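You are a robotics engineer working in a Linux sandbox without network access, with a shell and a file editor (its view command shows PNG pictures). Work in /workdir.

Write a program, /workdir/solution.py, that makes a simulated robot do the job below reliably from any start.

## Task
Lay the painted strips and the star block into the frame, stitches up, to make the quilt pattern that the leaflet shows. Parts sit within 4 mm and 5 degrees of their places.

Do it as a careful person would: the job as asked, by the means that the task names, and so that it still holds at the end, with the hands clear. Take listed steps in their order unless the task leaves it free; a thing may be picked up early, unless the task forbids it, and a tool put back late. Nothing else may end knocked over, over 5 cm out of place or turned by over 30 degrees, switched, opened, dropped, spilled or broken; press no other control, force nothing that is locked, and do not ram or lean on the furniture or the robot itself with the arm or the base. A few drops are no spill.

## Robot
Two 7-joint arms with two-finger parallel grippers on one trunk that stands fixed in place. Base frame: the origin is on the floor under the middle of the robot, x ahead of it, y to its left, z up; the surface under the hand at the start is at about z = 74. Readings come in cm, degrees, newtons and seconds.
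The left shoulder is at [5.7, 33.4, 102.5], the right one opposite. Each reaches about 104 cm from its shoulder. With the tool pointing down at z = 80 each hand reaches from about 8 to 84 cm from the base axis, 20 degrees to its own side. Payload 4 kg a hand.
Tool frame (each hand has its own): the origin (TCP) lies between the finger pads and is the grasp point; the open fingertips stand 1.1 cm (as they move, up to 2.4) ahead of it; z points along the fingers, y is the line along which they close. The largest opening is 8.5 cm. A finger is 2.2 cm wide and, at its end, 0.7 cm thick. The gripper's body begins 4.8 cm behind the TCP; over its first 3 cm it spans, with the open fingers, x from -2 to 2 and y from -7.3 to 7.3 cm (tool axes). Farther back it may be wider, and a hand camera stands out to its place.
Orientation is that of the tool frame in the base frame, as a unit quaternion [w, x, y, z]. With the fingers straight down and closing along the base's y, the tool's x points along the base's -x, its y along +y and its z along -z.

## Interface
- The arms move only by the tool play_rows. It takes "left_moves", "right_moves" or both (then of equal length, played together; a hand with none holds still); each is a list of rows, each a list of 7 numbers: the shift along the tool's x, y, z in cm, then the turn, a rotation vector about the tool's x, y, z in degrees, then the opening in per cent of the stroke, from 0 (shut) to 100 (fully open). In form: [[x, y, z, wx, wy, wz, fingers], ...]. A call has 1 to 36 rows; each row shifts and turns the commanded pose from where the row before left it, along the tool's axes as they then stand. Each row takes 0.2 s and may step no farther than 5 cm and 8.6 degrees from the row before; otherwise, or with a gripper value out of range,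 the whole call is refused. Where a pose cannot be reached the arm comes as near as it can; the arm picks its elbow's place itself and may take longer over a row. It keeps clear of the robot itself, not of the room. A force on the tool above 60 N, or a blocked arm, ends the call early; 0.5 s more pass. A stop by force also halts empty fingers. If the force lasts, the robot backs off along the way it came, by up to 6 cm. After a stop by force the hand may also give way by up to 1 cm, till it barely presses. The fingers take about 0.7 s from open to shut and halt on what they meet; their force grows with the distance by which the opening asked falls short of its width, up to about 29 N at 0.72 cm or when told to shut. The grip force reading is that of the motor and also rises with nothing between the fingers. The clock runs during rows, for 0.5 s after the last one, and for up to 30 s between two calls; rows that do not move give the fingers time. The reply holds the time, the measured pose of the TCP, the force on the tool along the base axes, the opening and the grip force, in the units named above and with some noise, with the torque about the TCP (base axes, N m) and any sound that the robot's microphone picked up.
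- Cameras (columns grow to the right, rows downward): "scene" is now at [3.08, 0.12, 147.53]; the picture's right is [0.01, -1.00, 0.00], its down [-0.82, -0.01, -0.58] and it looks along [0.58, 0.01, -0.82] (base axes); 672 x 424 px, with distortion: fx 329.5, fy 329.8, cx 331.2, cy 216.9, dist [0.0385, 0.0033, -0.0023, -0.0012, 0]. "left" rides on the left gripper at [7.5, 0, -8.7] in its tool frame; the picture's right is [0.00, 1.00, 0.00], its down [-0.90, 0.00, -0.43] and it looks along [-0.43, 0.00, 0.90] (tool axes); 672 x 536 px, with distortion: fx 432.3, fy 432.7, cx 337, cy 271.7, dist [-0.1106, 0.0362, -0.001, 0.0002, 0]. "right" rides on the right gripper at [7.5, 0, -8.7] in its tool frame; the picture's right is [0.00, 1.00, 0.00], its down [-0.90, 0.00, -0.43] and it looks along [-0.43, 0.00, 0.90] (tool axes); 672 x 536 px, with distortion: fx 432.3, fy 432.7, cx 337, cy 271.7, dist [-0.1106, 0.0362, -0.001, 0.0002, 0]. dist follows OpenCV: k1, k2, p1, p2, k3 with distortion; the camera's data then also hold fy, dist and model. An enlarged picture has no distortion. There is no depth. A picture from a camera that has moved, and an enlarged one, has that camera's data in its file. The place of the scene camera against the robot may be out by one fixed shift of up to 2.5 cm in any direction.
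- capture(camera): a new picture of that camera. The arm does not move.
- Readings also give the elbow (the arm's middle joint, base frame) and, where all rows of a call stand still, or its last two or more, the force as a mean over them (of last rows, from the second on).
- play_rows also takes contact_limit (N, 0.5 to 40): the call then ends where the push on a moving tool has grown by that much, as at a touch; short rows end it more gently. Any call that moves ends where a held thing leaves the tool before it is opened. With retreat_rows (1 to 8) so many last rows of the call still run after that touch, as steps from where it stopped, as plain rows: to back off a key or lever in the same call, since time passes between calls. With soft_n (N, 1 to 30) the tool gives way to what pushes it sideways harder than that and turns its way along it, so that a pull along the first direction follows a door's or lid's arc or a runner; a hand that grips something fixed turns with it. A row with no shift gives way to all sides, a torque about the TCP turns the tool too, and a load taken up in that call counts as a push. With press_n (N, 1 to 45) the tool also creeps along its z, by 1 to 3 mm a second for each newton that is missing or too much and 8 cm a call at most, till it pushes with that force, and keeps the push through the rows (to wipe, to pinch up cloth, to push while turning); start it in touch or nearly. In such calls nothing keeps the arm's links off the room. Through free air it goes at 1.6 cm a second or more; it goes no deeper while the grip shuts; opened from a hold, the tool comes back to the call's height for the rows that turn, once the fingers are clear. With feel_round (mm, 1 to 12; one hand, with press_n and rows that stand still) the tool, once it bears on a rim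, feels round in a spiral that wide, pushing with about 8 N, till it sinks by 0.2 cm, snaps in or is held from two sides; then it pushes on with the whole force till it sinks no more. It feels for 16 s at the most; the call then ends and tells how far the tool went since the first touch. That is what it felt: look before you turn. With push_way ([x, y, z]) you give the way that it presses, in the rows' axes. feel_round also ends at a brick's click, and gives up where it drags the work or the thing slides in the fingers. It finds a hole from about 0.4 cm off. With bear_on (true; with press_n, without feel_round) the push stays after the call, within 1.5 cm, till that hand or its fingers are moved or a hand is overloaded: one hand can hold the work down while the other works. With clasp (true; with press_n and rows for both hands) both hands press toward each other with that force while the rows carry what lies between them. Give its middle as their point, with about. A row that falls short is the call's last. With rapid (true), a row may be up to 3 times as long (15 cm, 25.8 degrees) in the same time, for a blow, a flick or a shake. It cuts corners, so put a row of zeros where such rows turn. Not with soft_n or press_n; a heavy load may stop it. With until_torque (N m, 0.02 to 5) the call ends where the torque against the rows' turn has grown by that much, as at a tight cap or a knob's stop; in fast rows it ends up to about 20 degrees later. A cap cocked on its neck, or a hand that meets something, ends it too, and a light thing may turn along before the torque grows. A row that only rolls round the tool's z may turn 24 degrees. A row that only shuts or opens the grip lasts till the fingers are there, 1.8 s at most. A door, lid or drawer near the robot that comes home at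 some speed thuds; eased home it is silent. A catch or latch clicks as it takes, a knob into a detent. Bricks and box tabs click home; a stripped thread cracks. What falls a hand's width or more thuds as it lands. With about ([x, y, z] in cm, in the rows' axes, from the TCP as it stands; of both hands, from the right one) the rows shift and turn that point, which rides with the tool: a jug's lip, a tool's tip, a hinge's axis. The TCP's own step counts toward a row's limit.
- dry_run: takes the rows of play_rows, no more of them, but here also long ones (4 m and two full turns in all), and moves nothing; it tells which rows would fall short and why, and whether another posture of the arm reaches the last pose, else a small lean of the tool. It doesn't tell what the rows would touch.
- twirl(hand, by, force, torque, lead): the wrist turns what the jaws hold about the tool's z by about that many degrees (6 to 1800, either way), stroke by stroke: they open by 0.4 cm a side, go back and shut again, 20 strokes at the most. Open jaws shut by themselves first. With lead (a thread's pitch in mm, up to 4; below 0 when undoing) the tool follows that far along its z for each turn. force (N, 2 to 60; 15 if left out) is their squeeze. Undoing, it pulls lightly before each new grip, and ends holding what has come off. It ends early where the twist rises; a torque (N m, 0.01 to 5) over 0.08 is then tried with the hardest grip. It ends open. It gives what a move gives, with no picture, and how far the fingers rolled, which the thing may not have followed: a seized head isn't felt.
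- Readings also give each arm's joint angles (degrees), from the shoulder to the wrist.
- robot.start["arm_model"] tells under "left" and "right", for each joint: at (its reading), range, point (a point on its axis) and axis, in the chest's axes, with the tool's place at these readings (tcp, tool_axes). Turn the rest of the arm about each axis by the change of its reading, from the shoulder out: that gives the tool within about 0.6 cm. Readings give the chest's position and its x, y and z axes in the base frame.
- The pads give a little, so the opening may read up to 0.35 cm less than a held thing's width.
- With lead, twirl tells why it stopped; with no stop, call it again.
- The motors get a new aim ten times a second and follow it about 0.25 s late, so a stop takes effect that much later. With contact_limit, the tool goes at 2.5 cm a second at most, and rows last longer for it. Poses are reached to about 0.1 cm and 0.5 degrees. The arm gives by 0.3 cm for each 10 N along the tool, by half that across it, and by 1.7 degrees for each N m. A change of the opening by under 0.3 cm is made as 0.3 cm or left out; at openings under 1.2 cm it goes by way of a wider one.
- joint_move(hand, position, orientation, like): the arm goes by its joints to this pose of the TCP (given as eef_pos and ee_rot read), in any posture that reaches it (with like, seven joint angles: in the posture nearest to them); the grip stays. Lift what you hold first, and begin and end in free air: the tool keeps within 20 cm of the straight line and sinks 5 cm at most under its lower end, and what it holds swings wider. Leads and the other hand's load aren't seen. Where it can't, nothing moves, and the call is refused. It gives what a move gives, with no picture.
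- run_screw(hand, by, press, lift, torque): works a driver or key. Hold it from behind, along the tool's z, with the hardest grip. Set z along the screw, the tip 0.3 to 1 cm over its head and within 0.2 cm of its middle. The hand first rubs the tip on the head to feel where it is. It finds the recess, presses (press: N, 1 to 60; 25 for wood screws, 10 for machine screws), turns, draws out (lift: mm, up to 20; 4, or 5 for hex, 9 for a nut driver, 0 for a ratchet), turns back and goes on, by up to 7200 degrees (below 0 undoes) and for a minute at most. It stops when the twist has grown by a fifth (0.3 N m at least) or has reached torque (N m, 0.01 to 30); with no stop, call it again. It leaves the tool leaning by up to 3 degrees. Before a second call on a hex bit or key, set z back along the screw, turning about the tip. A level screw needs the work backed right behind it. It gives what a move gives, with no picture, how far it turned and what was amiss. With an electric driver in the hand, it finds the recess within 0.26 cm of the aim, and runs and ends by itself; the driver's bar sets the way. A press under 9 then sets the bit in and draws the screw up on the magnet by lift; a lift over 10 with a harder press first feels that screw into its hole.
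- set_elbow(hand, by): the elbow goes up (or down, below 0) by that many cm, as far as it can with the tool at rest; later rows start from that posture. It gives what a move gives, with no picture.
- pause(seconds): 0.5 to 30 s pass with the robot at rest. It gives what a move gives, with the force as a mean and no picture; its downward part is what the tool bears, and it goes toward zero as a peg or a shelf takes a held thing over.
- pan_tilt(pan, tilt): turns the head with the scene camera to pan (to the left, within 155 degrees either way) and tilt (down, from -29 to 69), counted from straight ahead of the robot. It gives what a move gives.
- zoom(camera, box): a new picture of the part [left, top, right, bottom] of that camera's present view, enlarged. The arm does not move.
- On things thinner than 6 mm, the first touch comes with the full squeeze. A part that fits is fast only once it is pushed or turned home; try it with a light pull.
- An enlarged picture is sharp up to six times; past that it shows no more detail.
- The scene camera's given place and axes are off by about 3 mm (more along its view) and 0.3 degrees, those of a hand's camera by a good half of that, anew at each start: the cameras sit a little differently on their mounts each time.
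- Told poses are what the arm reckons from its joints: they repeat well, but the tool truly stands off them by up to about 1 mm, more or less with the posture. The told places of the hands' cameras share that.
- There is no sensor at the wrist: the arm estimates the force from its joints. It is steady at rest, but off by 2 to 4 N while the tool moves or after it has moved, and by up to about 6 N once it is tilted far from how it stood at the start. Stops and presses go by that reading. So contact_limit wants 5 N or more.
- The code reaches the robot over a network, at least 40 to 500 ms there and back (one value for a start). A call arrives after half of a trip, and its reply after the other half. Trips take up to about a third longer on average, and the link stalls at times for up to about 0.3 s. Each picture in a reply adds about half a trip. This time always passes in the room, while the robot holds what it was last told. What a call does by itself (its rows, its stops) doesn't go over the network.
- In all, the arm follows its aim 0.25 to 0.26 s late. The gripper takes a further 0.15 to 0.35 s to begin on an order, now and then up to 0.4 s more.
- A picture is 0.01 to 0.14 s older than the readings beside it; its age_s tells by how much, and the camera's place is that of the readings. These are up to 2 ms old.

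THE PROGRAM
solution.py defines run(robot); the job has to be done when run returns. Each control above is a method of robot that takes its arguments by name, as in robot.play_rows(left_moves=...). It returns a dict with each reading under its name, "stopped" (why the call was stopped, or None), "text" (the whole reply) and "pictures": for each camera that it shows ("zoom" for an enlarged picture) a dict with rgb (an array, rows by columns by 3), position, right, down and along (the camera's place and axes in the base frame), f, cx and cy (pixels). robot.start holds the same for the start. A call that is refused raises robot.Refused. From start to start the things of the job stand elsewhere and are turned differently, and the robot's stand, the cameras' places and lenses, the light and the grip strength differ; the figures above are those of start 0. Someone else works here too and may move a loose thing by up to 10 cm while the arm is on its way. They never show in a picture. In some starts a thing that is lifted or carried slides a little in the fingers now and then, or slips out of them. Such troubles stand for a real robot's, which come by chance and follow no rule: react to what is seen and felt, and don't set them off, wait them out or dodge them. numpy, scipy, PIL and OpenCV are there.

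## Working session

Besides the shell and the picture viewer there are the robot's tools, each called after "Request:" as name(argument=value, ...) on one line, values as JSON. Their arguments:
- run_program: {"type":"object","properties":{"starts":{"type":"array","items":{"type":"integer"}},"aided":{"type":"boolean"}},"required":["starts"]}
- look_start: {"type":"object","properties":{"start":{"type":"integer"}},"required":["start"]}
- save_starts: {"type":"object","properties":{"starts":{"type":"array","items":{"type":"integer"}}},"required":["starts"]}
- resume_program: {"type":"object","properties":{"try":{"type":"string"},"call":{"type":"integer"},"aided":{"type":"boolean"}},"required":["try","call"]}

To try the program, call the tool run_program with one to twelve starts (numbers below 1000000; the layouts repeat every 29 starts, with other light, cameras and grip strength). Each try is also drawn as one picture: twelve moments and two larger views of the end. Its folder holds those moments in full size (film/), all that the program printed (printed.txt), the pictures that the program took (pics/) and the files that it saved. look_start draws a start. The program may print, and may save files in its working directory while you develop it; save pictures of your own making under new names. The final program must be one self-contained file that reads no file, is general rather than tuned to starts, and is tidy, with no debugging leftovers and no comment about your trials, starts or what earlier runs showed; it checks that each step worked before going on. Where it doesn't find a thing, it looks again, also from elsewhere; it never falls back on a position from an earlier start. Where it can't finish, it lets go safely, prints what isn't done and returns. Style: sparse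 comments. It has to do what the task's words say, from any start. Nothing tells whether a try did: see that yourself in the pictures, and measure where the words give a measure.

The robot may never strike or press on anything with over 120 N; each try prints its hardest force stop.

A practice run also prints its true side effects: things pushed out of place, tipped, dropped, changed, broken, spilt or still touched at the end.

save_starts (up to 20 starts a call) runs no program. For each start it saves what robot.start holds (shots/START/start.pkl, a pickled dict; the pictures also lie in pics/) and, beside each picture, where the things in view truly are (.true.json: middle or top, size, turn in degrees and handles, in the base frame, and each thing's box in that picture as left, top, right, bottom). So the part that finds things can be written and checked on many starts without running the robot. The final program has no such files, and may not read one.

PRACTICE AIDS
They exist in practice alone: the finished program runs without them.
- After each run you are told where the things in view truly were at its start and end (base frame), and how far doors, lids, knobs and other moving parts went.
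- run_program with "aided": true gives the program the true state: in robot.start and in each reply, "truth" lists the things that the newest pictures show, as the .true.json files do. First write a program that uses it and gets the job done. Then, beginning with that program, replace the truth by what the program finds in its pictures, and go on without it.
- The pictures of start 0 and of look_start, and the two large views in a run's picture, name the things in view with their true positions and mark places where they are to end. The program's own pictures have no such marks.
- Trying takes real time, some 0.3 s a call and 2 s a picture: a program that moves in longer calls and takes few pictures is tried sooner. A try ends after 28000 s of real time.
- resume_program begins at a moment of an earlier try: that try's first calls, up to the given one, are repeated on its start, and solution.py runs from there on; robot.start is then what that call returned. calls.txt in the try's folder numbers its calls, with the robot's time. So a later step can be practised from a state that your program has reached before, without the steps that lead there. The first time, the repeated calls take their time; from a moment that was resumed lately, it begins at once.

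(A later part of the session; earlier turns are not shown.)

View /workdir/runs/012_start41/film.png

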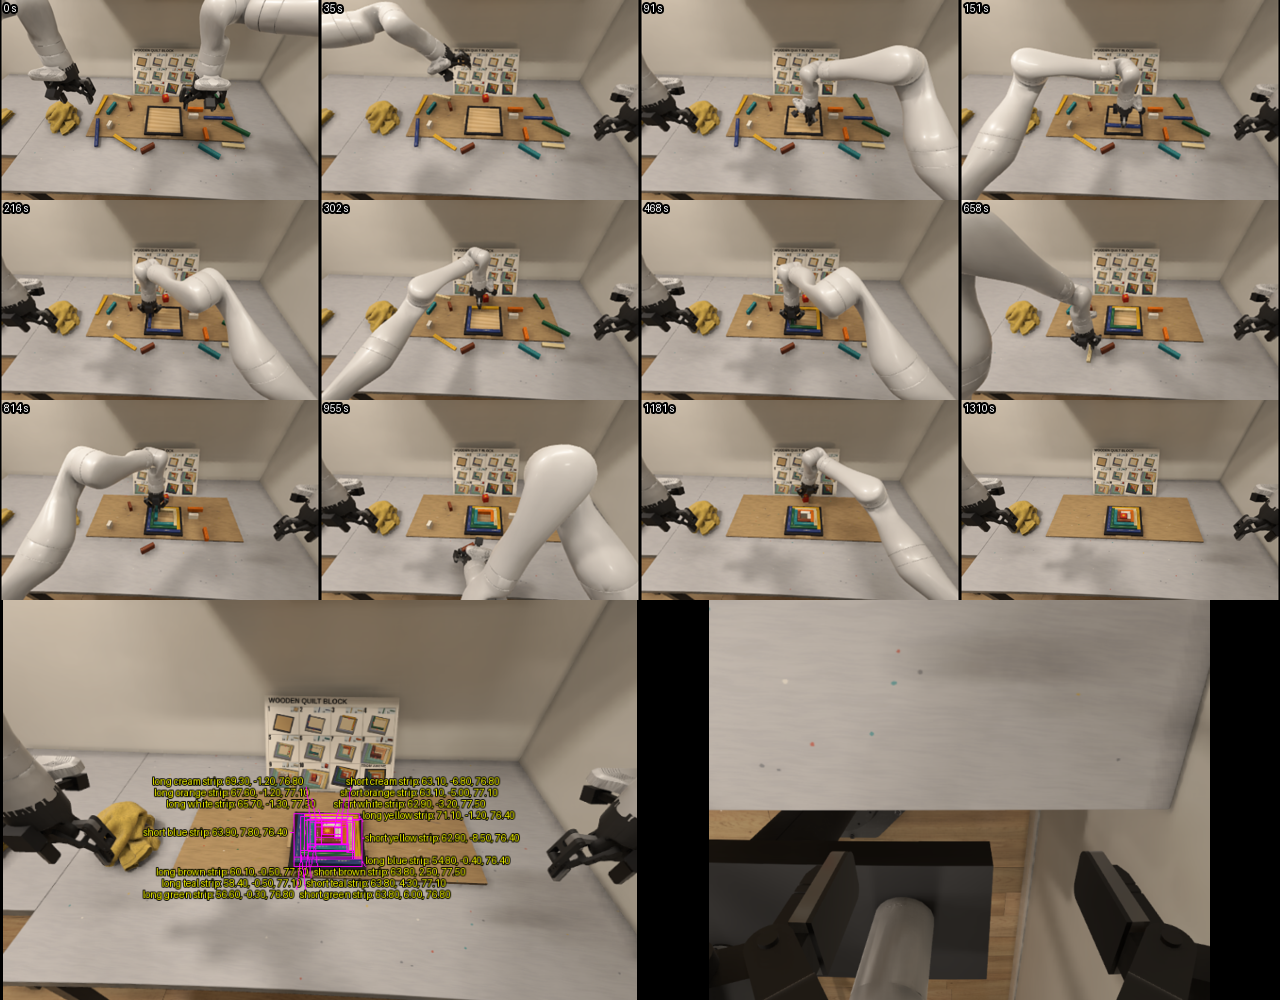

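```bash
cd /workdir; wc -l src/*.py; cat src/a_geometry.py src/d_arm.py
```

```text
  161 src/a_geometry.py
  357 src/b_vision.py
  166 src/c_locate.py
  129 src/d_arm.py
  128 src/e_bench.py
  176 src/f_plan.py
  433 src/g_job.py
 1550 total
"""Lays the wooden quilt block into its frame. Lengths are in cm, angles in degrees, poses are 4 x 4 matrices."""
import functools
import itertools

import cv2
import numpy as np
from scipy.spatial.transform import Rotation

UP = np.array([0.0, 0.0, 1.0])
HANDS = ("left", "right")
SIDE = {"left": 1, "right": -1}

CELL = 1.8
PLAY = 0.04
FRAME_INNER, FRAME_OUTER, FRAME_PANEL, FRAME_RIM, FRAME_BASE = 9.04, 10.25, 8.96, 0.5, 0.9
BOARD, TABLE_GUESS = 0.9, 74.0
LEAST_SCORE, MOST_STEPS = 0.55, 80
GRIP_DEPTH, ENTRY_GAP, APPROACH = 0.68, 0.35, 4.0

# Paints as log(red / green), log(blue / green) against neutral grey, with the spread of each.
PAINT = {
    "blue": (-0.15, 0.50, 0.12, 0.16), "yellow": (0.25, -1.40, 0.09, 0.38), "green": (-0.62, -0.36, 0.20, 0.13),
    "cream": (0.06, -0.25, 0.04, 0.06), "teal": (-0.84, 0.02, 0.25, 0.13), "orange": (0.62, -1.20, 0.11, 0.33),
    "brown": (0.56, -0.38, 0.13, 0.16), "white": (0.00, -0.04, 0.06, 0.06), "red": (1.20, -0.35, 0.25, 0.25),
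}
BRIGHTNESS = {"brown": (-1.6, 0.15), "cream": (-0.25, 1.0), "white": (-0.2, 1.0)}
PALE = ("cream", "white")
WOOD = (0.17, -0.32, 0.07, 0.09)


class Trouble(Exception):
    """A step did not work out."""


def unit(v):
    return v / np.linalg.norm(v, axis=-1, keepdims=True)


def wrap(angle, period=360.0):
    return (angle + period / 2) % period - period / 2


def rigid(position=(0, 0, 0), rotation=None):
    pose = np.eye(4)
    pose[:3, 3] = position
    if rotation is not None:
        pose[:3, :3] = rotation
    return pose


def spin(x=0.0, y=0.0, z=0.0):
    return rigid(rotation=Rotation.from_rotvec([x, y, z], degrees=True).as_matrix())


def inverse(pose):
    return rigid(-pose[:3, :3].T @ pose[:3, 3], pose[:3, :3].T)


def carry(pose, points):
    return np.asarray(points, float) @ pose[:3, :3].T + pose[:3, 3]


def shifted(pose, by):
    return rigid(by) @ pose


def twist(start, end):
    """Shift and rotation vector from one pose to another, in the axes of the first."""
    step = inverse(start) @ end
    return np.r_[step[:3, 3], Rotation.from_matrix(step[:3, :3]).as_rotvec(degrees=True)]


def stepped(pose, step):
    return pose @ rigid(step[:3]) @ spin(*step[3:])


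def as_step_of(mover, pose):
    """The matrix that turns a small step of `mover` into the step of a pose that rides on it."""
    ride = inverse(mover) @ pose
    return np.array([twist(ride, stepped(np.eye(4), step) @ ride) for step in np.eye(6) * 0.01]).T / 0.01


def levelled(pose):
    """The pose with its most upright axis made plumb."""
    axis = pose[:3, np.abs(pose[2, :3]).argmax()]
    turn = Rotation.align_vectors([UP], [axis * np.sign(axis[2])])[0]
    return rigid(pose[:3, 3], turn.as_matrix() @ pose[:3, :3])


def heading(vector):
    return np.degrees(np.arctan2(vector[1], vector[0]))


class Box:
    def __init__(self, size, pose=None):
        self.half = np.array(size, float) / 2
        self.pose = pose

    def at(self, pose):
        return Box(2 * self.half, pose)

    def corners(self):
        return carry(self.pose, np.array(list(itertools.product((-1, 1), repeat=3))) * self.half)

    def skin(self, spacing):
        axes = [np.linspace(-h, h, int(np.ceil(2 * h / spacing)) + 1) for h in self.half]
        grid = np.stack(np.meshgrid(*axes), -1).reshape(-1, 3)
        return carry(self.pose, grid[(np.abs(grid) > self.half - 1e-6).any(1)])

    def distance(self, points):
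        over = np.abs(carry(inverse(self.pose), points)) - self.half
        return np.linalg.norm(np.maximum(over, 0), axis=-1) + np.minimum(over.max(-1), 0)

    def hides(self, eye, points, margin=0.0):
        local = inverse(self.pose)
        origin = carry(local, eye)
        way = carry(local, points) - origin + 1e-9
        a, b = (-self.half - margin - origin) / way, (self.half + margin - origin) / way
        enter, leave = np.minimum(a, b).max(-1), np.maximum(a, b).min(-1)
        return (enter < leave) & (leave > 0) & (enter < 1)


class Part(Box):
    """A strip or the block: x runs along it and z leaves its stitched face."""

    def __init__(self, name, paint, cells, height):
        spans = (cells[1] - cells[0], cells[3] - cells[2])
        super().__init__((max(spans) * CELL - PLAY, min(spans) * CELL - PLAY, height))
        self.name, self.paint, self.cells = name, paint, cells
        self.square = spans[0] == spans[1]
        self.slack = FRAME_INNER - 5 * CELL + PLAY * (min(cells[0], cells[2], 10 - cells[1], 10 - cells[3]) + 0.5)

    def face_up(self):
        return self.pose[2, 2] > 0.7


def log_cabin():
    """The parts in the leaflet's order, with their cells as (left, right, bottom, top) on its 10 x 10 grid."""
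    parts = []
    for ring, (dark, light) in enumerate((("blue", "yellow"), ("green", "cream"), ("teal", "orange"), ("brown", "white"))):
        lo, hi, height = ring, 10 - ring, 1.3 + 0.7 * ring
        parts += [Part(f"long {dark} strip", dark, (lo, hi, lo, lo + 1), height),
                  Part(f"short {dark} strip", dark, (lo, lo + 1, lo + 1, hi), height),
                  Part(f"long {light} strip", light, (lo + 1, hi, hi - 1, hi), height),
                  Part(f"short {light} strip", light, (hi - 1, hi, lo + 1, hi - 1), height)]
    return parts + [Part("star block", "red", (4, 6, 4, 6), 4.1)]


def fingertip(gap):
    """How far the fingertips stand ahead of the TCP at this opening."""
    return 2.41 - 0.94 * (5.701 - np.sqrt(5.715 ** 2 - (gap / 2 - 0.5) ** 2))


def finger_boxes(gap):
    tip, boxes = fingertip(gap), []
    for side in (-1, 1):
        for width, inner, outer, front, back in ((2.2, 0, 0.7, 0, 3.8), (1.5, 0.6, 1.35, 0.85, 3.8), (2.8, 0, 1.6, 3.5, 4.6),
                                                 (2.8, 0, 3.3, 4.1, 5.4), (3.9, 0, 4.3, 5.2, 7.2)):
            middle = (0, side * (gap + inner + outer) / 2, tip - (front + back) / 2)
            boxes.append(Box((width, outer - inner, back - front), rigid(middle)))
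    return boxes


CAMERA = rigid((7.5, 0.0, -8.7)) @ spin(y=-25.5) @ spin(z=90)
SHOULDER = {hand: np.array([6.0, 33.0 * SIDE[hand], 102.5]) for hand in HANDS}
WRIST_BACK, REACH, STROKE = 30.95, (26.0, 73.0), 8.5


def pointing_down(position, yaw, lean=(0.0, 0.0)):
    """A tool pose whose x (the camera's side) has this heading, then leaned by a level rotation vector."""
    return rigid(position) @ spin(*lean) @ spin(z=yaw) @ spin(x=180)


def looking(eye, target, yaw):
    """The tool pose that puts the hand camera at the eye, facing the target, with the top of its picture toward yaw."""
    along = unit(target - eye)
    right = unit(np.cross(along, spin(z=yaw)[:3, 0]))
    return rigid(eye, np.stack([right, np.cross(along, right), along], 1)) @ inverse(CAMERA)


def backed(pose, by):
    return pose @ rigid((0, 0, -by))


def lean_of(pose):
    return np.degrees(np.arccos(np.clip(-pose[2, 2], -1, 1)))


def wrist(pose):
    return backed(pose, WRIST_BACK)[:3, 3]


def stretch(hand, pose):
    return np.linalg.norm(wrist(pose) - SHOULDER[hand])


def attitude(hand, pose, near=25.0):
    """Lean, heading and wrist roll of a tool pose; the heading is unwrapped so that the roll stays in its range."""
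    lean = unit(np.cross(-UP, pose[:3, 2]) + 1e-12) * lean_of(pose)
    outward = heading(wrist(pose) - SHOULDER[hand])
    roll = near + wrap(SIDE[hand] * (outward - heading((spin(*-lean) @ pose)[:3, 0])) - near)
    return lean[:2], outward - SIDE[hand] * roll, roll


def in_reach(hand, pose, spare=0.0):
    return REACH[0] < stretch(hand, pose) < REACH[1] - spare and -135 < attitude(hand, pose)[2] < 180


def leaned_in(hand, pose, pivot):
    """The pose swung about a point, toward the shoulder or away from it, till the arm can hold it."""
    axis = unit(np.cross(UP, SHOULDER[hand] - pivot))
    for angle in sorted(range(-30, 60, 3), key=abs):
        swung = rigid(pivot) @ spin(*axis * angle) @ rigid(-pivot) @ pose
        if REACH[0] + 2 < stretch(hand, swung) < REACH[1] - 1:
            return swung
    return pose


class Arm:
    """One arm with its camera. `part` is what it holds, at the pose `hold` in the tool's axes."""

    def __init__(self, robot, hand):
        self.robot, self.hand = robot, hand
        self.opening, self.part, self.hold, self.width = 100.0, None, None, None
        self.read(robot.start)
        picture = robot.start["pictures"][hand]
        self.cast, self.mount = colour_cast(picture), np.eye(4)
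        self.tool_in_camera = inverse(told_pose(picture)) @ self.pose

    def read(self, reply):
        w, x, y, z = reply[f"{self.hand}_ee_rot"]
        self.pose = rigid(reply[f"{self.hand}_eef_pos"], Rotation.from_quat([x, y, z, w]).as_matrix())
        self.gap = reply[f"{self.hand}_finger_gap"]
        self.joints = reply[f"{self.hand}_joint angles"]

    def route(self, goals, speed=4.5):
        """Poses, one for each row, that lead through the goals and ease in and out."""
        poses, start = [], self.pose
        lean, yaw, _ = attitude(self.hand, start, self.joints[6] + 15)
        for goal in goals:
            goal_lean, goal_yaw, _ = attitude(self.hand, goal)
            turn = abs(goal_yaw - yaw) + np.linalg.norm(goal_lean - lean)
            count = int(np.ceil(1.25 * max(np.linalg.norm(goal[:3, 3] - start[:3, 3]) / speed, turn / min(4 * speed, 8.2), 0.1)))
            for t in np.arange(1, count + 1) / count:
                t -= 0.25 * np.sin(2 * np.pi * t) / (2 * np.pi)
                poses.append(pointing_down(start[:3, 3] + t * (goal[:3, 3] - start[:3, 3]), yaw + t * (goal_yaw - yaw),
                                           lean + t * (goal_lean - lean)))
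            start, lean, yaw = goal, goal_lean, goal_yaw
        return poses

    def move(self, *goals, speed=4.5, rest=1, gap=None, **options):
        """Goes through the goals; returns why the arm was stopped, if it was."""
        if gap is not None:
            self.opening = float(np.clip(100 * gap / STROKE, 0, 100))
        poses = [self.pose] + self.route(goals, speed)
        steps = [twist(a, b) for a, b in zip(poses, poses[1:])] + [np.zeros(6)] * rest
        rows = [[*map(float, step), self.opening] for step in steps]
        for first in range(0, len(rows), 36):
            reply = self.robot.play_rows(**{f"{self.hand}_moves": rows[first:first + 36]}, **options)
            self.read(reply)
            if reply["stopped"]:
                return reply["stopped"]
        return None

    def go(self, *goals, **options):
        stopped = self.move(*goals, **options)
        if stopped:
            raise Trouble(f"the {self.hand} arm {stopped}")

    def slide(self, way, distance):
        """Slowly sideways, till the load touches something."""
        self.move(shifted(self.pose, way * distance), speed=0.08, contact_limit=6)

    def grip(self, gap):
        self.move(gap=gap, rest=3)

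    def trim(self, goal, tolerance=0.04, tries=3):
        """Small moves till the measured pose is on the goal."""
        for _ in range(tries):
            error = twist(self.pose, goal)
            if np.abs(error[:2]).max() < tolerance and abs(error[2]) < 2 * tolerance and np.abs(error[3:]).max() < 0.45:
                break
            self.go(stepped(goal, np.r_[0, 0, 0, -np.clip(error[3:], -0.12, 0.12)]), speed=1.0)

    def look(self, balance=False):
        picture = self.robot.capture(camera=self.hand)["pictures"][self.hand]
        if balance:
            self.cast = colour_cast(picture)
        self.pose = told_pose(picture) @ self.tool_in_camera
        return View(picture, self.cast, self.mount, self.pose, self.gap)
```

```bash
cd /workdir; cat src/g_job.py
```

```text
class Job:
    def __init__(self, robot):
        self.robot, self.bench, self.rng = robot, None, np.random.default_rng(0)
        self.arms = {hand: Arm(robot, hand) for hand in HANDS}
        self.last_seen = {}

    # Moving about

    def obstacles(self, arm):
        other = self.arms[HANDS[arm.hand == HANDS[0]]]
        return [box.at(other.pose @ box.pose) for box in BODY] + (self.bench.obstacles(arm.part) if self.bench else [])

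    def outline(self, arm, gap=0.0):
        points = tool_points(round(max(arm.gap, gap), 1))
        return np.vstack([points, arm.part.at(arm.hold).skin(1.0)]) if arm.part else points

    def travel(self, arm, goal, gap=None):
        """Goes to the goal by the lowest way that keeps clear of things."""
        points, boxes, ways = self.outline(arm, gap or 0.0), self.obstacles(arm), []
        need = min(1.0, clearance([arm.pose, goal], points, boxes) - 0.1)
        for rise, back in ((None, 0), (0, 0), (2, 0), (5, 0), (9, 0), (4, 7), (10, 14), (16, 22)):
            top = max(arm.pose[2, 3], goal[2, 3]) + (rise or 0)
            way = [shifted(end, (-back, 0, top - end[2, 3])) for end in (arm.pose, goal) if rise is not None] + [goal]
            ways.append((clearance(arm.route(way, 2.0), points, boxes, 1.0), way))
            if ways[-1][0] >= need:
                break
        arm.go(*max(ways, key=lambda option: option[0])[1], gap=gap)
        if np.linalg.norm(twist(arm.pose, goal) / (1, 1, 1, 3, 3, 3)) > 0.7:
            arm.go(goal)
        if np.linalg.norm(twist(arm.pose, goal) / (1, 1, 1, 3, 3, 3)) > 1.5:
            raise Trouble(f"the {arm.hand} arm fell short")

    def lift(self, arm):
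        """Straight up, till the fingers and their load are above all parts."""
        top = max([part.corners()[:, 2].max() for part in self.bench.others(arm.part)] + [self.bench.floor + 1])
        rise = top + 1.1 - carry(arm.pose, self.outline(arm))[:, 2].min()
        if rise > 0.1:
            arm.go(shifted(arm.pose, UP * min(rise, 1.0)), shifted(arm.pose, UP * rise), speed=1.6, rest=0)

    def park(self, arm):
        spot = np.array([36.0, 42.0 * SIDE[arm.hand], 102.0])
        if np.linalg.norm(arm.pose[:3, 3] - spot) > 3:
            self.travel(arm, pointing_down(spot, 0), STROKE)

    def use(self, hand):
        self.park(self.arms[HANDS[hand == HANDS[0]]])
        return self.arms[hand]

    # Looking

    def gaze(self, arm, target, side, distance, slant=27.0):
        """A view of the target from the given side, as far as the arm and the room allow."""
        options, boxes, heading_now = [], self.obstacles(arm), attitude(arm.hand, arm.pose)[1]
        for less, more, yaw in itertools.product((0, 8, 16, 27, 40), (0, 5), range(0, 360, 30)):
            angle = np.radians(slant - less)
            pose = looking(target + (distance + more) * (np.cos(angle) * UP + np.sin(angle) * side), target, yaw)
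            if in_reach(arm.hand, pose, 1.0) and stretch(arm.hand, pose) > REACH[0] + 6:
                options.append((3 * less + 2 * more + 0.4 * lean_of(pose) + 0.15 * abs(attitude(arm.hand, pose)[1] - heading_now), pose))
        for _, pose in sorted(options, key=lambda option: option[0]):
            if clearance([pose], tool_points(STROKE), boxes) >= 2.0:
                self.travel(arm, pose, STROKE)
                return arm.look()
        raise Trouble("no place to look from")

    def look_round(self, arm, target, side, distance, slant=27.0):
        """Views from two opposite sides, the nearer first."""
        side = unit(side * (1, 1, 0))
        side *= 1 if side @ ((arm.pose @ CAMERA)[:3, 3] - target) > 0 else -1
        return [self.gaze(arm, target, sign * side, distance, slant) for sign in (1, -1)]

    def arm_near(self, point):
        """The arm for this point: the one at work if it is well placed, else the one on that side."""
        busy = min(self.arms.values(), key=lambda arm: np.linalg.norm(arm.pose[:3, 3] - point))
        if SIDE[busy.hand] * point[1] > -8 and abs(busy.pose[1, 3]) < 38:
            return self.use(busy.hand)
        return self.use(HANDS[int(point[1] < 0)])

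    def spot_frame(self):
        for pan, tilt in ((None, None), (0, 50), (30, 55), (-30, 55), (0, 35)):
            if pan is not None:
                self.robot.pan_tilt(pan=pan, tilt=tilt)
            picture = self.robot.capture(camera="scene")["pictures"]["scene"]
            frame = find_frame(View(picture, colour_cast(picture), np.eye(4)), TABLE_GUESS + BOARD + FRAME_BASE, (20, 100, -60, 60))
            if frame is not None:
                return frame
        raise Trouble("the frame was not found")

    def measure_frame(self, arm, frame):
        """Measures the frame, and with it this hand's camera, from four sides and by a touch on its floor."""
        views, outward = [], heading(frame[:3, 3] - SHOULDER[arm.hand])
        for roll, height in ((0, 19), (-90, 9), (90, 9), (170, 19)):
            middle = frame[:3, 3]
            self.travel(arm, leaned_in(arm.hand, pointing_down(middle + UP * height, outward - SIDE[arm.hand] * roll), middle))
            views.append(arm.look())
            if len(views) == 1:
                frame = find_frame(views[0], middle[2], (middle[0] - 22, middle[0] + 22, middle[1] - 22, middle[1] + 22))
                if frame is None:
                    raise Trouble("the frame was not seen from near")
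                frame, _ = fit_pose(views, frame_lines, frame, (2, 2, 2, 0.1, 0.1, 5), (1.0, 0.6, 0.3, 0.15))
        behind = frame[:3, 3] + (26, 0, 13)
        self.travel(arm, leaned_in(arm.hand, looking(frame[:3, 3] + (-10, 13 * SIDE[arm.hand], 36), behind, 180), frame[:3, 3]))
        views.append(arm.look())
        spot = frame[:3, 3] + unit((SHOULDER[arm.hand] - frame[:3, 3]) * (1, 1, 0)) * 5
        self.travel(arm, pointing_down(spot + UP * 10, outward - SIDE[arm.hand] * 90), 2.0)
        arm.go(shifted(arm.pose, -UP * 6))
        touched = arm.move(shifted(arm.pose, -UP * 3.2), speed=0.2, contact_limit=6)
        floor = arm.pose[2, 3] - fingertip(arm.gap)
        arm.go(shifted(arm.pose, UP * 8))
        if not touched or abs(floor - frame[2, 3]) > 1.0:
            raise Trouble("the frame's floor was not felt where it was seen")
        frame, arm.mount = calibrate(views[:4], frame, floor)
        views[4].pose = views[4].told @ arm.mount
        return frame, views

    def overview(self, arm, frame):
        """Views from above of this hand's half of the table."""
        views = []
        for ahead, aside in ((-23, 14), (-8, 14), (7, 14), (7, 38), (-8, 38), (-23, 38)):
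            target = frame[:3, 3] + (ahead, aside * SIDE[arm.hand], 0)
            self.travel(arm, leaned_in(arm.hand, looking(target + UP * 37, target, 0), target), STROKE)
            views.append(arm.look(balance=not views))
        return views

    def survey(self):
        for arm in self.arms.values():
            self.park(arm)
        frame, measured, around, above = self.spot_frame(), [], [], []
        for hand in HANDS:
            frame, views = self.measure_frame(self.use(hand), frame)
            measured.append((*frame[:3, 3], heading(frame[:3, 0])))
            around += views[3:]
            above += self.overview(self.arms[hand], frame)
        *middle, yaw = np.mean(measured, 0)
        frame = rigid(middle) @ spin(z=yaw)
        board = find_board(above, frame)
        standing = find_leaflet(around + above, board, self.rng) + find_clutter(above, frame, board)
        self.bench = Bench(frame, board, standing, self.rng)
        self.bench.search_all(above)

    def survey_again(self):
        self.bench.search_all([view for hand in HANDS for view in self.overview(self.use(hand), self.bench.frame)])

    def search_near(self, part, views, point, radius):
        """Looks for the part round a point; a loose one of the same paint is told from it by its length."""
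        area = (point[0] - radius, point[0] + radius, point[1] - radius, point[1] + radius)
        alike = [other for other in self.bench.loose() if other.paint == part.paint and (other is part or other.pose is None)]
        for propped in (False, True):
            self.bench.search(alike, views, area, propped)
            if part.pose is not None:
                return True
        return False

    def hunt(self, part):
        """Finds a part that isn't where it was: first round there, then anywhere."""
        point = self.last_seen.pop(part, None)
        if point is not None:
            point = np.r_[point[:2], self.bench.floor]
            if self.search_near(part, self.look_round(self.arm_near(point), point, np.array([0, 1.0, 0]), 36, 14), point, 22):
                return
        self.survey_again()
        if part.pose is None:
            raise Trouble(f"the {part.name} was not found")

    def lose(self, part, point):
        self.last_seen[part], part.pose = point.copy(), None

    def inspect(self, part):
        """Measures the part from near, and sees which face bears the stitches."""
        for _ in range(3):
            if part.pose is None:
                self.hunt(part)
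            pose, target = part.pose, part.pose[:3, 3]
            arm, hidden = self.arm_near(target), self.bench.near(part, pose)
            side = np.cross(UP, pose[:3, 0 if abs(pose[2, 0]) < 0.7 else 1])
            views = self.look_round(arm, target, side, 23, 27 if part.face_up() else 33)
            score, pose, marked = judge(part, views, search_pose(part, views, pose, spread_of(pose, 0.2, 0.15, 2, 1.5), self.rng), hidden)
            if score > LEAST_SCORE and not marked:
                views += self.look_round(arm, target, np.cross(UP, side), 23, 33)
                seed = rigid(target) @ spin(z=heading(side) + 90)
                other = identify(part, views, seed, [self.bench.level(target)], self.rng, hidden)
                score, pose, marked = max(other, judge(part, views, pose, hidden), key=lambda result: result[0])
            if score > LEAST_SCORE + 0.1:
                part.pose = pose
                self.bench.settle(part)
                return
            if not self.search_near(part, views, target, 15):
                self.lose(part, target)
        raise Trouble(f"the {part.name} was not made out")

    def check_hold(self, arm, seam):
        """Sees whether the part has slid in the fingers."""
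        hold, match = seam.follow(arm.look(), arm.hold, UP * (fingertip(arm.width) - GRIP_DEPTH / 2), self.rng)
        if abs(arm.gap - arm.width) > 0.6 or match < 0.5:
            raise Trouble(f"the {arm.part.name} has slipped")
        arm.hold = hold

    # Handling

    def close_on(self, arm, part, grasp, spread, hidden):
        """From just above the part: measures it once more, goes down and grips it."""
        view = arm.look()
        pose, support = fit_pose([view], outline_lines(part, part.face_up()), part.pose, spread, hidden=hidden)
        if support < 0.35 or likeness(part, [view], pose) < 0.4:
            raise Trouble(f"the {part.name} is not where it was")
        tool = grasp.on(pose)
        arm.go(backed(tool, 2.2), speed=1.5, gap=grasp.opening, rest=0)
        arm.move(tool, speed=0.45, contact_limit=8)
        if twist(arm.pose, tool)[2] > 0.25:
            raise Trouble(f"the fingers met something above the {part.name}")
        arm.trim(tool, 0.1, 1)
        arm.grip(0)
        if abs(arm.gap - grasp.width) > 0.45 + 0.2 * (grasp.opening - grasp.width - 0.9):
            arm.grip(grasp.opening)
            raise Trouble(f"the fingers missed the {part.name}")
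        arm.part, arm.width = part, grasp.width
        arm.hold = shifted(inverse(grasp.tool), twist(arm.pose, tool)[:3] * (1, 0, 1))

    def pick(self, part, hand, grasp):
        arm = self.use(hand)
        self.travel(arm, backed(grasp.on(part.pose), APPROACH), grasp.opening)
        self.close_on(arm, part, grasp, spread_of(part.pose, 0.15, 0.02, 1, 0.2), self.bench.near(part, part.pose))
        return arm

    def release(self, arm):
        part = arm.part
        part.pose = arm.pose @ arm.hold
        arm.grip(arm.width + 0.8)
        arm.part = None
        arm.go(backed(arm.pose, 2.0), speed=1.0, rest=0)

    def set_down(self, arm):
        part = arm.part
        self.lift(arm)
        tool = resting_pose(self.bench, arm.hand, part, arm.hold, arm.width, arm.pose)
        if tool is None:
            raise Trouble(f"no room to set the {part.name} down")
        self.travel(arm, shifted(tool, UP * 2.5))
        arm.move(shifted(tool, UP * 0.08), speed=0.4, contact_limit=7)
        self.release(arm)
        self.bench.settle(part)
        self.lift(arm)

    def set_aside(self, part, depth=0):
        """Moves the part into the open, or else what keeps the fingers from it."""
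        grasps = list(deep_grasps(part, range(-40, 41, 10), (0, -9, 9, -18, 18, -26, 26), depths=(1.5, 0.58, 0.3)))
        options = ranked(self.bench, part, [grasp for grasp in grasps if grasp.cost < 3]) or ranked(self.bench, part, grasps)
        if options:
            self.set_down(self.pick(part, *options[0][1:]))
            return
        for other in sorted(self.bench.near(part, part.pose), key=lambda other: other in self.bench.laid) * (depth < 2):
            if ranked(self.bench, part, grasps[::3], [other]):
                if other in self.bench.laid:
                    del self.bench.laid[self.bench.laid.index(other):]
                self.inspect(other)
                self.set_aside(other, depth + 1)
                return
        raise Trouble(f"the {part.name} can't be gripped")

    def tip_up(self, part):
        """Stands a short part up by leaning the hand one way to take it and the other way to set it down."""
        grasps = [grasp for grasp in deep_grasps(part, (-45, -40, -35, 35, 40, 45), offsets=(-0.5, 0, 0.5)) if grasp.tool[2, 2] < -0.5]
        for _, hand, grasp in ranked(self.bench, part, grasps):
            if resting_pose(self.bench, hand, part, inverse(grasp.tool), grasp.width, grasp.on(part.pose)) is not None:
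                self.set_down(self.pick(part, hand, grasp))
                return True
        return False

    def hand_over(self, part):
        """Rolls the part a quarter turn by passing it from one leaning hand to the other."""
        down, _ = sides_of(part)
        apart = np.clip(part.half[0] - 1.2, 1.5, max(2.2, part.half[0] - 6))
        grasps = deep_grasps(part, (0, -10, 10), offsets=[apart + more for more in (0, 1.2, 2.4) if apart + more < part.half[0]])
        options = ranked(self.bench, part, [grasp for grasp in grasps if abs(grasp.tool[0, 0]) > 0.7])
        if not options:
            return False
        giver = self.pick(part, *options[0][1:])
        self.lift(giver)
        taker, side = self.arms[HANDS[giver.hand == HANDS[0]]], SIDE[giver.hand]
        face = UP if down[2] == 0 else np.eye(3)[1]
        turn = Rotation.align_vectors([(0, -side, -1), (0, -side, 1)], [down, face])[0].as_matrix()
        meeting = rigid((max(self.bench.board.corners()[:, 0].min() - 9, 38), 0, self.bench.table + 9), turn)
        self.travel(giver, meeting @ inverse(giver.hold))
        grasp = min((Grasp(part, -face, sign * down, apart, 0, 1.0) for sign in (1, -1)), key=lambda g: g.tool[:3, 0] @ giver.hold[0, :3])
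        part.pose = giver.pose @ giver.hold
        self.travel(taker, backed(grasp.on(part.pose), 12), grasp.opening + 0.5)
        taker.go(backed(grasp.on(part.pose), APPROACH), speed=2.5)
        fingers = [box.at(giver.pose @ box.pose) for box in finger_boxes(giver.gap)]
        self.close_on(taker, part, grasp, spread_of(inverse(taker.pose) @ part.pose, 0.25, 0.05, 2, 0.3), fingers)
        giver.grip(giver.width + 1.2)
        giver.part = None
        giver.go(backed(giver.pose, 3), backed(giver.pose, 12), speed=2.5, rest=0)
        self.park(giver)
        self.set_down(taker)
        return True

    def aim(self, arm, attempt):
        """The held part's slot, how far above it the fingers have to stop, and the way in for this attempt."""
        bench, part = self.bench, arm.part
        _, slot = laying_pose(bench, arm.hand, part, arm.hold, arm.width, bench.slot(part))
        options = [] if slot is None or arm.hold[2, 2] > -0.7 else entries(bench, arm.hand, part, arm.hold, slot)
        if not options:
            raise Trouble(f"the {part.name} sits badly in the fingers")
        return slot, seated(bench, part, arm.hold, slot, arm.width)[1], *options[attempt % len(options)]

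    def enter(self, arm, seam, slot, rise, entry, ways):
        """Dips the part in, slides it to the wall, levels and lowers it. Returns whether it is down."""
        part, tool = arm.part, entry @ inverse(arm.hold)
        arm.go(shifted(tool, UP * 0.7), speed=0.8)
        arm.trim(shifted(tool, UP * 0.7), 0.08, 2)
        if arm.move(tool, speed=0.2, contact_limit=7):
            return False
        for way in ways:
            arm.slide(slot[:3, :3] @ way, ENTRY_GAP + part.slack + 0.4)
        corner = (ways.sum(0) - UP) * part.half
        level = shifted(slot, carry(arm.pose @ arm.hold, corner) - carry(slot, corner))
        down = shifted(level, UP * (slot[2, 3] + rise - level[2, 3]))
        arm.move(level @ inverse(arm.hold), down @ inverse(arm.hold), speed=0.22, contact_limit=9)
        self.check_hold(arm, seam)
        return part.at(arm.pose @ arm.hold).corners()[::2, 2].max() - self.bench.floor < rise + 0.32

    def insert(self, arm):
        part = arm.part
        seam = Seam(part, arm.look(), arm.hold)
        self.lift(arm)
        for attempt in range(4):
            slot, _, entry, _ = self.aim(arm, attempt)
            hover = shifted(entry @ inverse(arm.hold), UP * 1.4)
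            if attempt:
                arm.go(shifted(arm.pose, UP * (hover[2, 3] - arm.pose[2, 3])), speed=0.5)
            else:
                self.travel(arm, shifted(hover, UP * np.clip(arm.pose[2, 3] - hover[2, 3], 0, 2)))
            arm.go(hover, speed=1.5)
            self.check_hold(arm, seam)
            slot, rise, entry, ways = self.aim(arm, attempt)
            if self.enter(arm, seam, slot, rise, entry, ways):
                arm.move(shifted(arm.pose, -slot[:3, :3] @ ways.sum(0) * (part.slack + 0.22)), speed=0.1, rest=0)
                if not part.square:
                    arm.slide(self.bench.outward(part), ENTRY_GAP + 0.45)
                self.release(arm)
                self.lift(arm)
                return
        arm.go(shifted(arm.pose, UP * (hover[2, 3] - arm.pose[2, 3])), speed=0.5)
        raise Trouble(f"the {part.name} does not go in")

    def review(self, new):
        """Checks the new part, and that the others still lie right; from the first that doesn't, they count as loose."""
        bench, middle = self.bench, self.bench.frame[:3, 3]
        parts, views = bench.laid + [new], []
        doubtful = parts
        for side in bench.place_of(new)[:3, 1::-1].T:
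            views = self.look_round(self.arm_near(middle), middle + UP, side, 27, 20) + views
            doubtful = [part for part in doubtful if not bench.confirm(part, views)]
            if not doubtful:
                bench.laid = parts
                return
        bench.laid = parts[:parts.index(doubtful[0])]
        raise Trouble(f"the {doubtful[0].name} is not in its place")

    def advance(self, part):
        """One step toward having the part in its place."""
        bench = self.bench
        self.inspect(part)
        if part.face_up() and (bench.misfit(part, part.pose) < (0.4, 0.25, 0.2, 2)).all():
            return self.review(part)
        for other in bench.loose_but(part)[::-1]:
            if bench.over_frame(other):
                self.inspect(other)
                if bench.over_frame(other):
                    return self.set_aside(other)
        if part.face_up():
            plan = plan_laying(bench, part)
            if plan:
                self.insert(self.pick(part, *plan))
                return self.review(part)
        elif self.tip_up(part) or (abs(part.pose[2, 0]) < 0.7 and self.hand_over(part)):
            return
        self.set_aside(part)

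    def recover(self):
        """Puts down what the hands still hold and lifts them clear."""
        for arm in sorted(self.arms.values(), key=lambda arm: arm.part is not None):
            if arm.part:
                arm.grip(0)
                if arm.gap < arm.width - 0.6:
                    self.lose(arm.part, arm.pose[:3, 3])
                    arm.part = None
            if arm.part:
                self.set_down(self.use(arm.hand))
            self.lift(arm)

    def withdraw(self, arm):
        if arm.part:
            arm.move(shifted(arm.pose, -UP * (arm.pose[2, 3] - self.bench.table)), speed=0.5, contact_limit=7)
            self.release(arm)
        if self.bench:
            self.lift(arm)
        self.park(arm)

    def succeeds(self, step, *arguments, tries=1):
        for _ in range(tries):
            try:
                step(*arguments)
                return True
            except (Trouble, self.robot.Refused) as trouble:
                print(f"Setback: {trouble}.")
        return False

    def work(self):
        if not self.succeeds(self.survey, tries=3):
            return
        failures = 0
        for _ in range(MOST_STEPS):
            if not self.bench.loose() or failures > 7:
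                return
            if self.succeeds(self.advance, self.bench.loose()[0]):
                failures = 0
                continue
            failures += 1
            if not self.succeeds(self.recover, tries=3):
                return
            if failures % 3 == 0:
                self.succeeds(self.survey_again)


def run(robot):
    job = Job(robot)
    job.work()
    for arm in job.arms.values():
        job.succeeds(job.withdraw, arm, tries=3)
    missing = job.bench.loose() if job.bench else log_cabin()
    print("Not done: " + ", ".join(part.name for part in missing) + " not in place." if missing else "All parts lie in the frame.")
```

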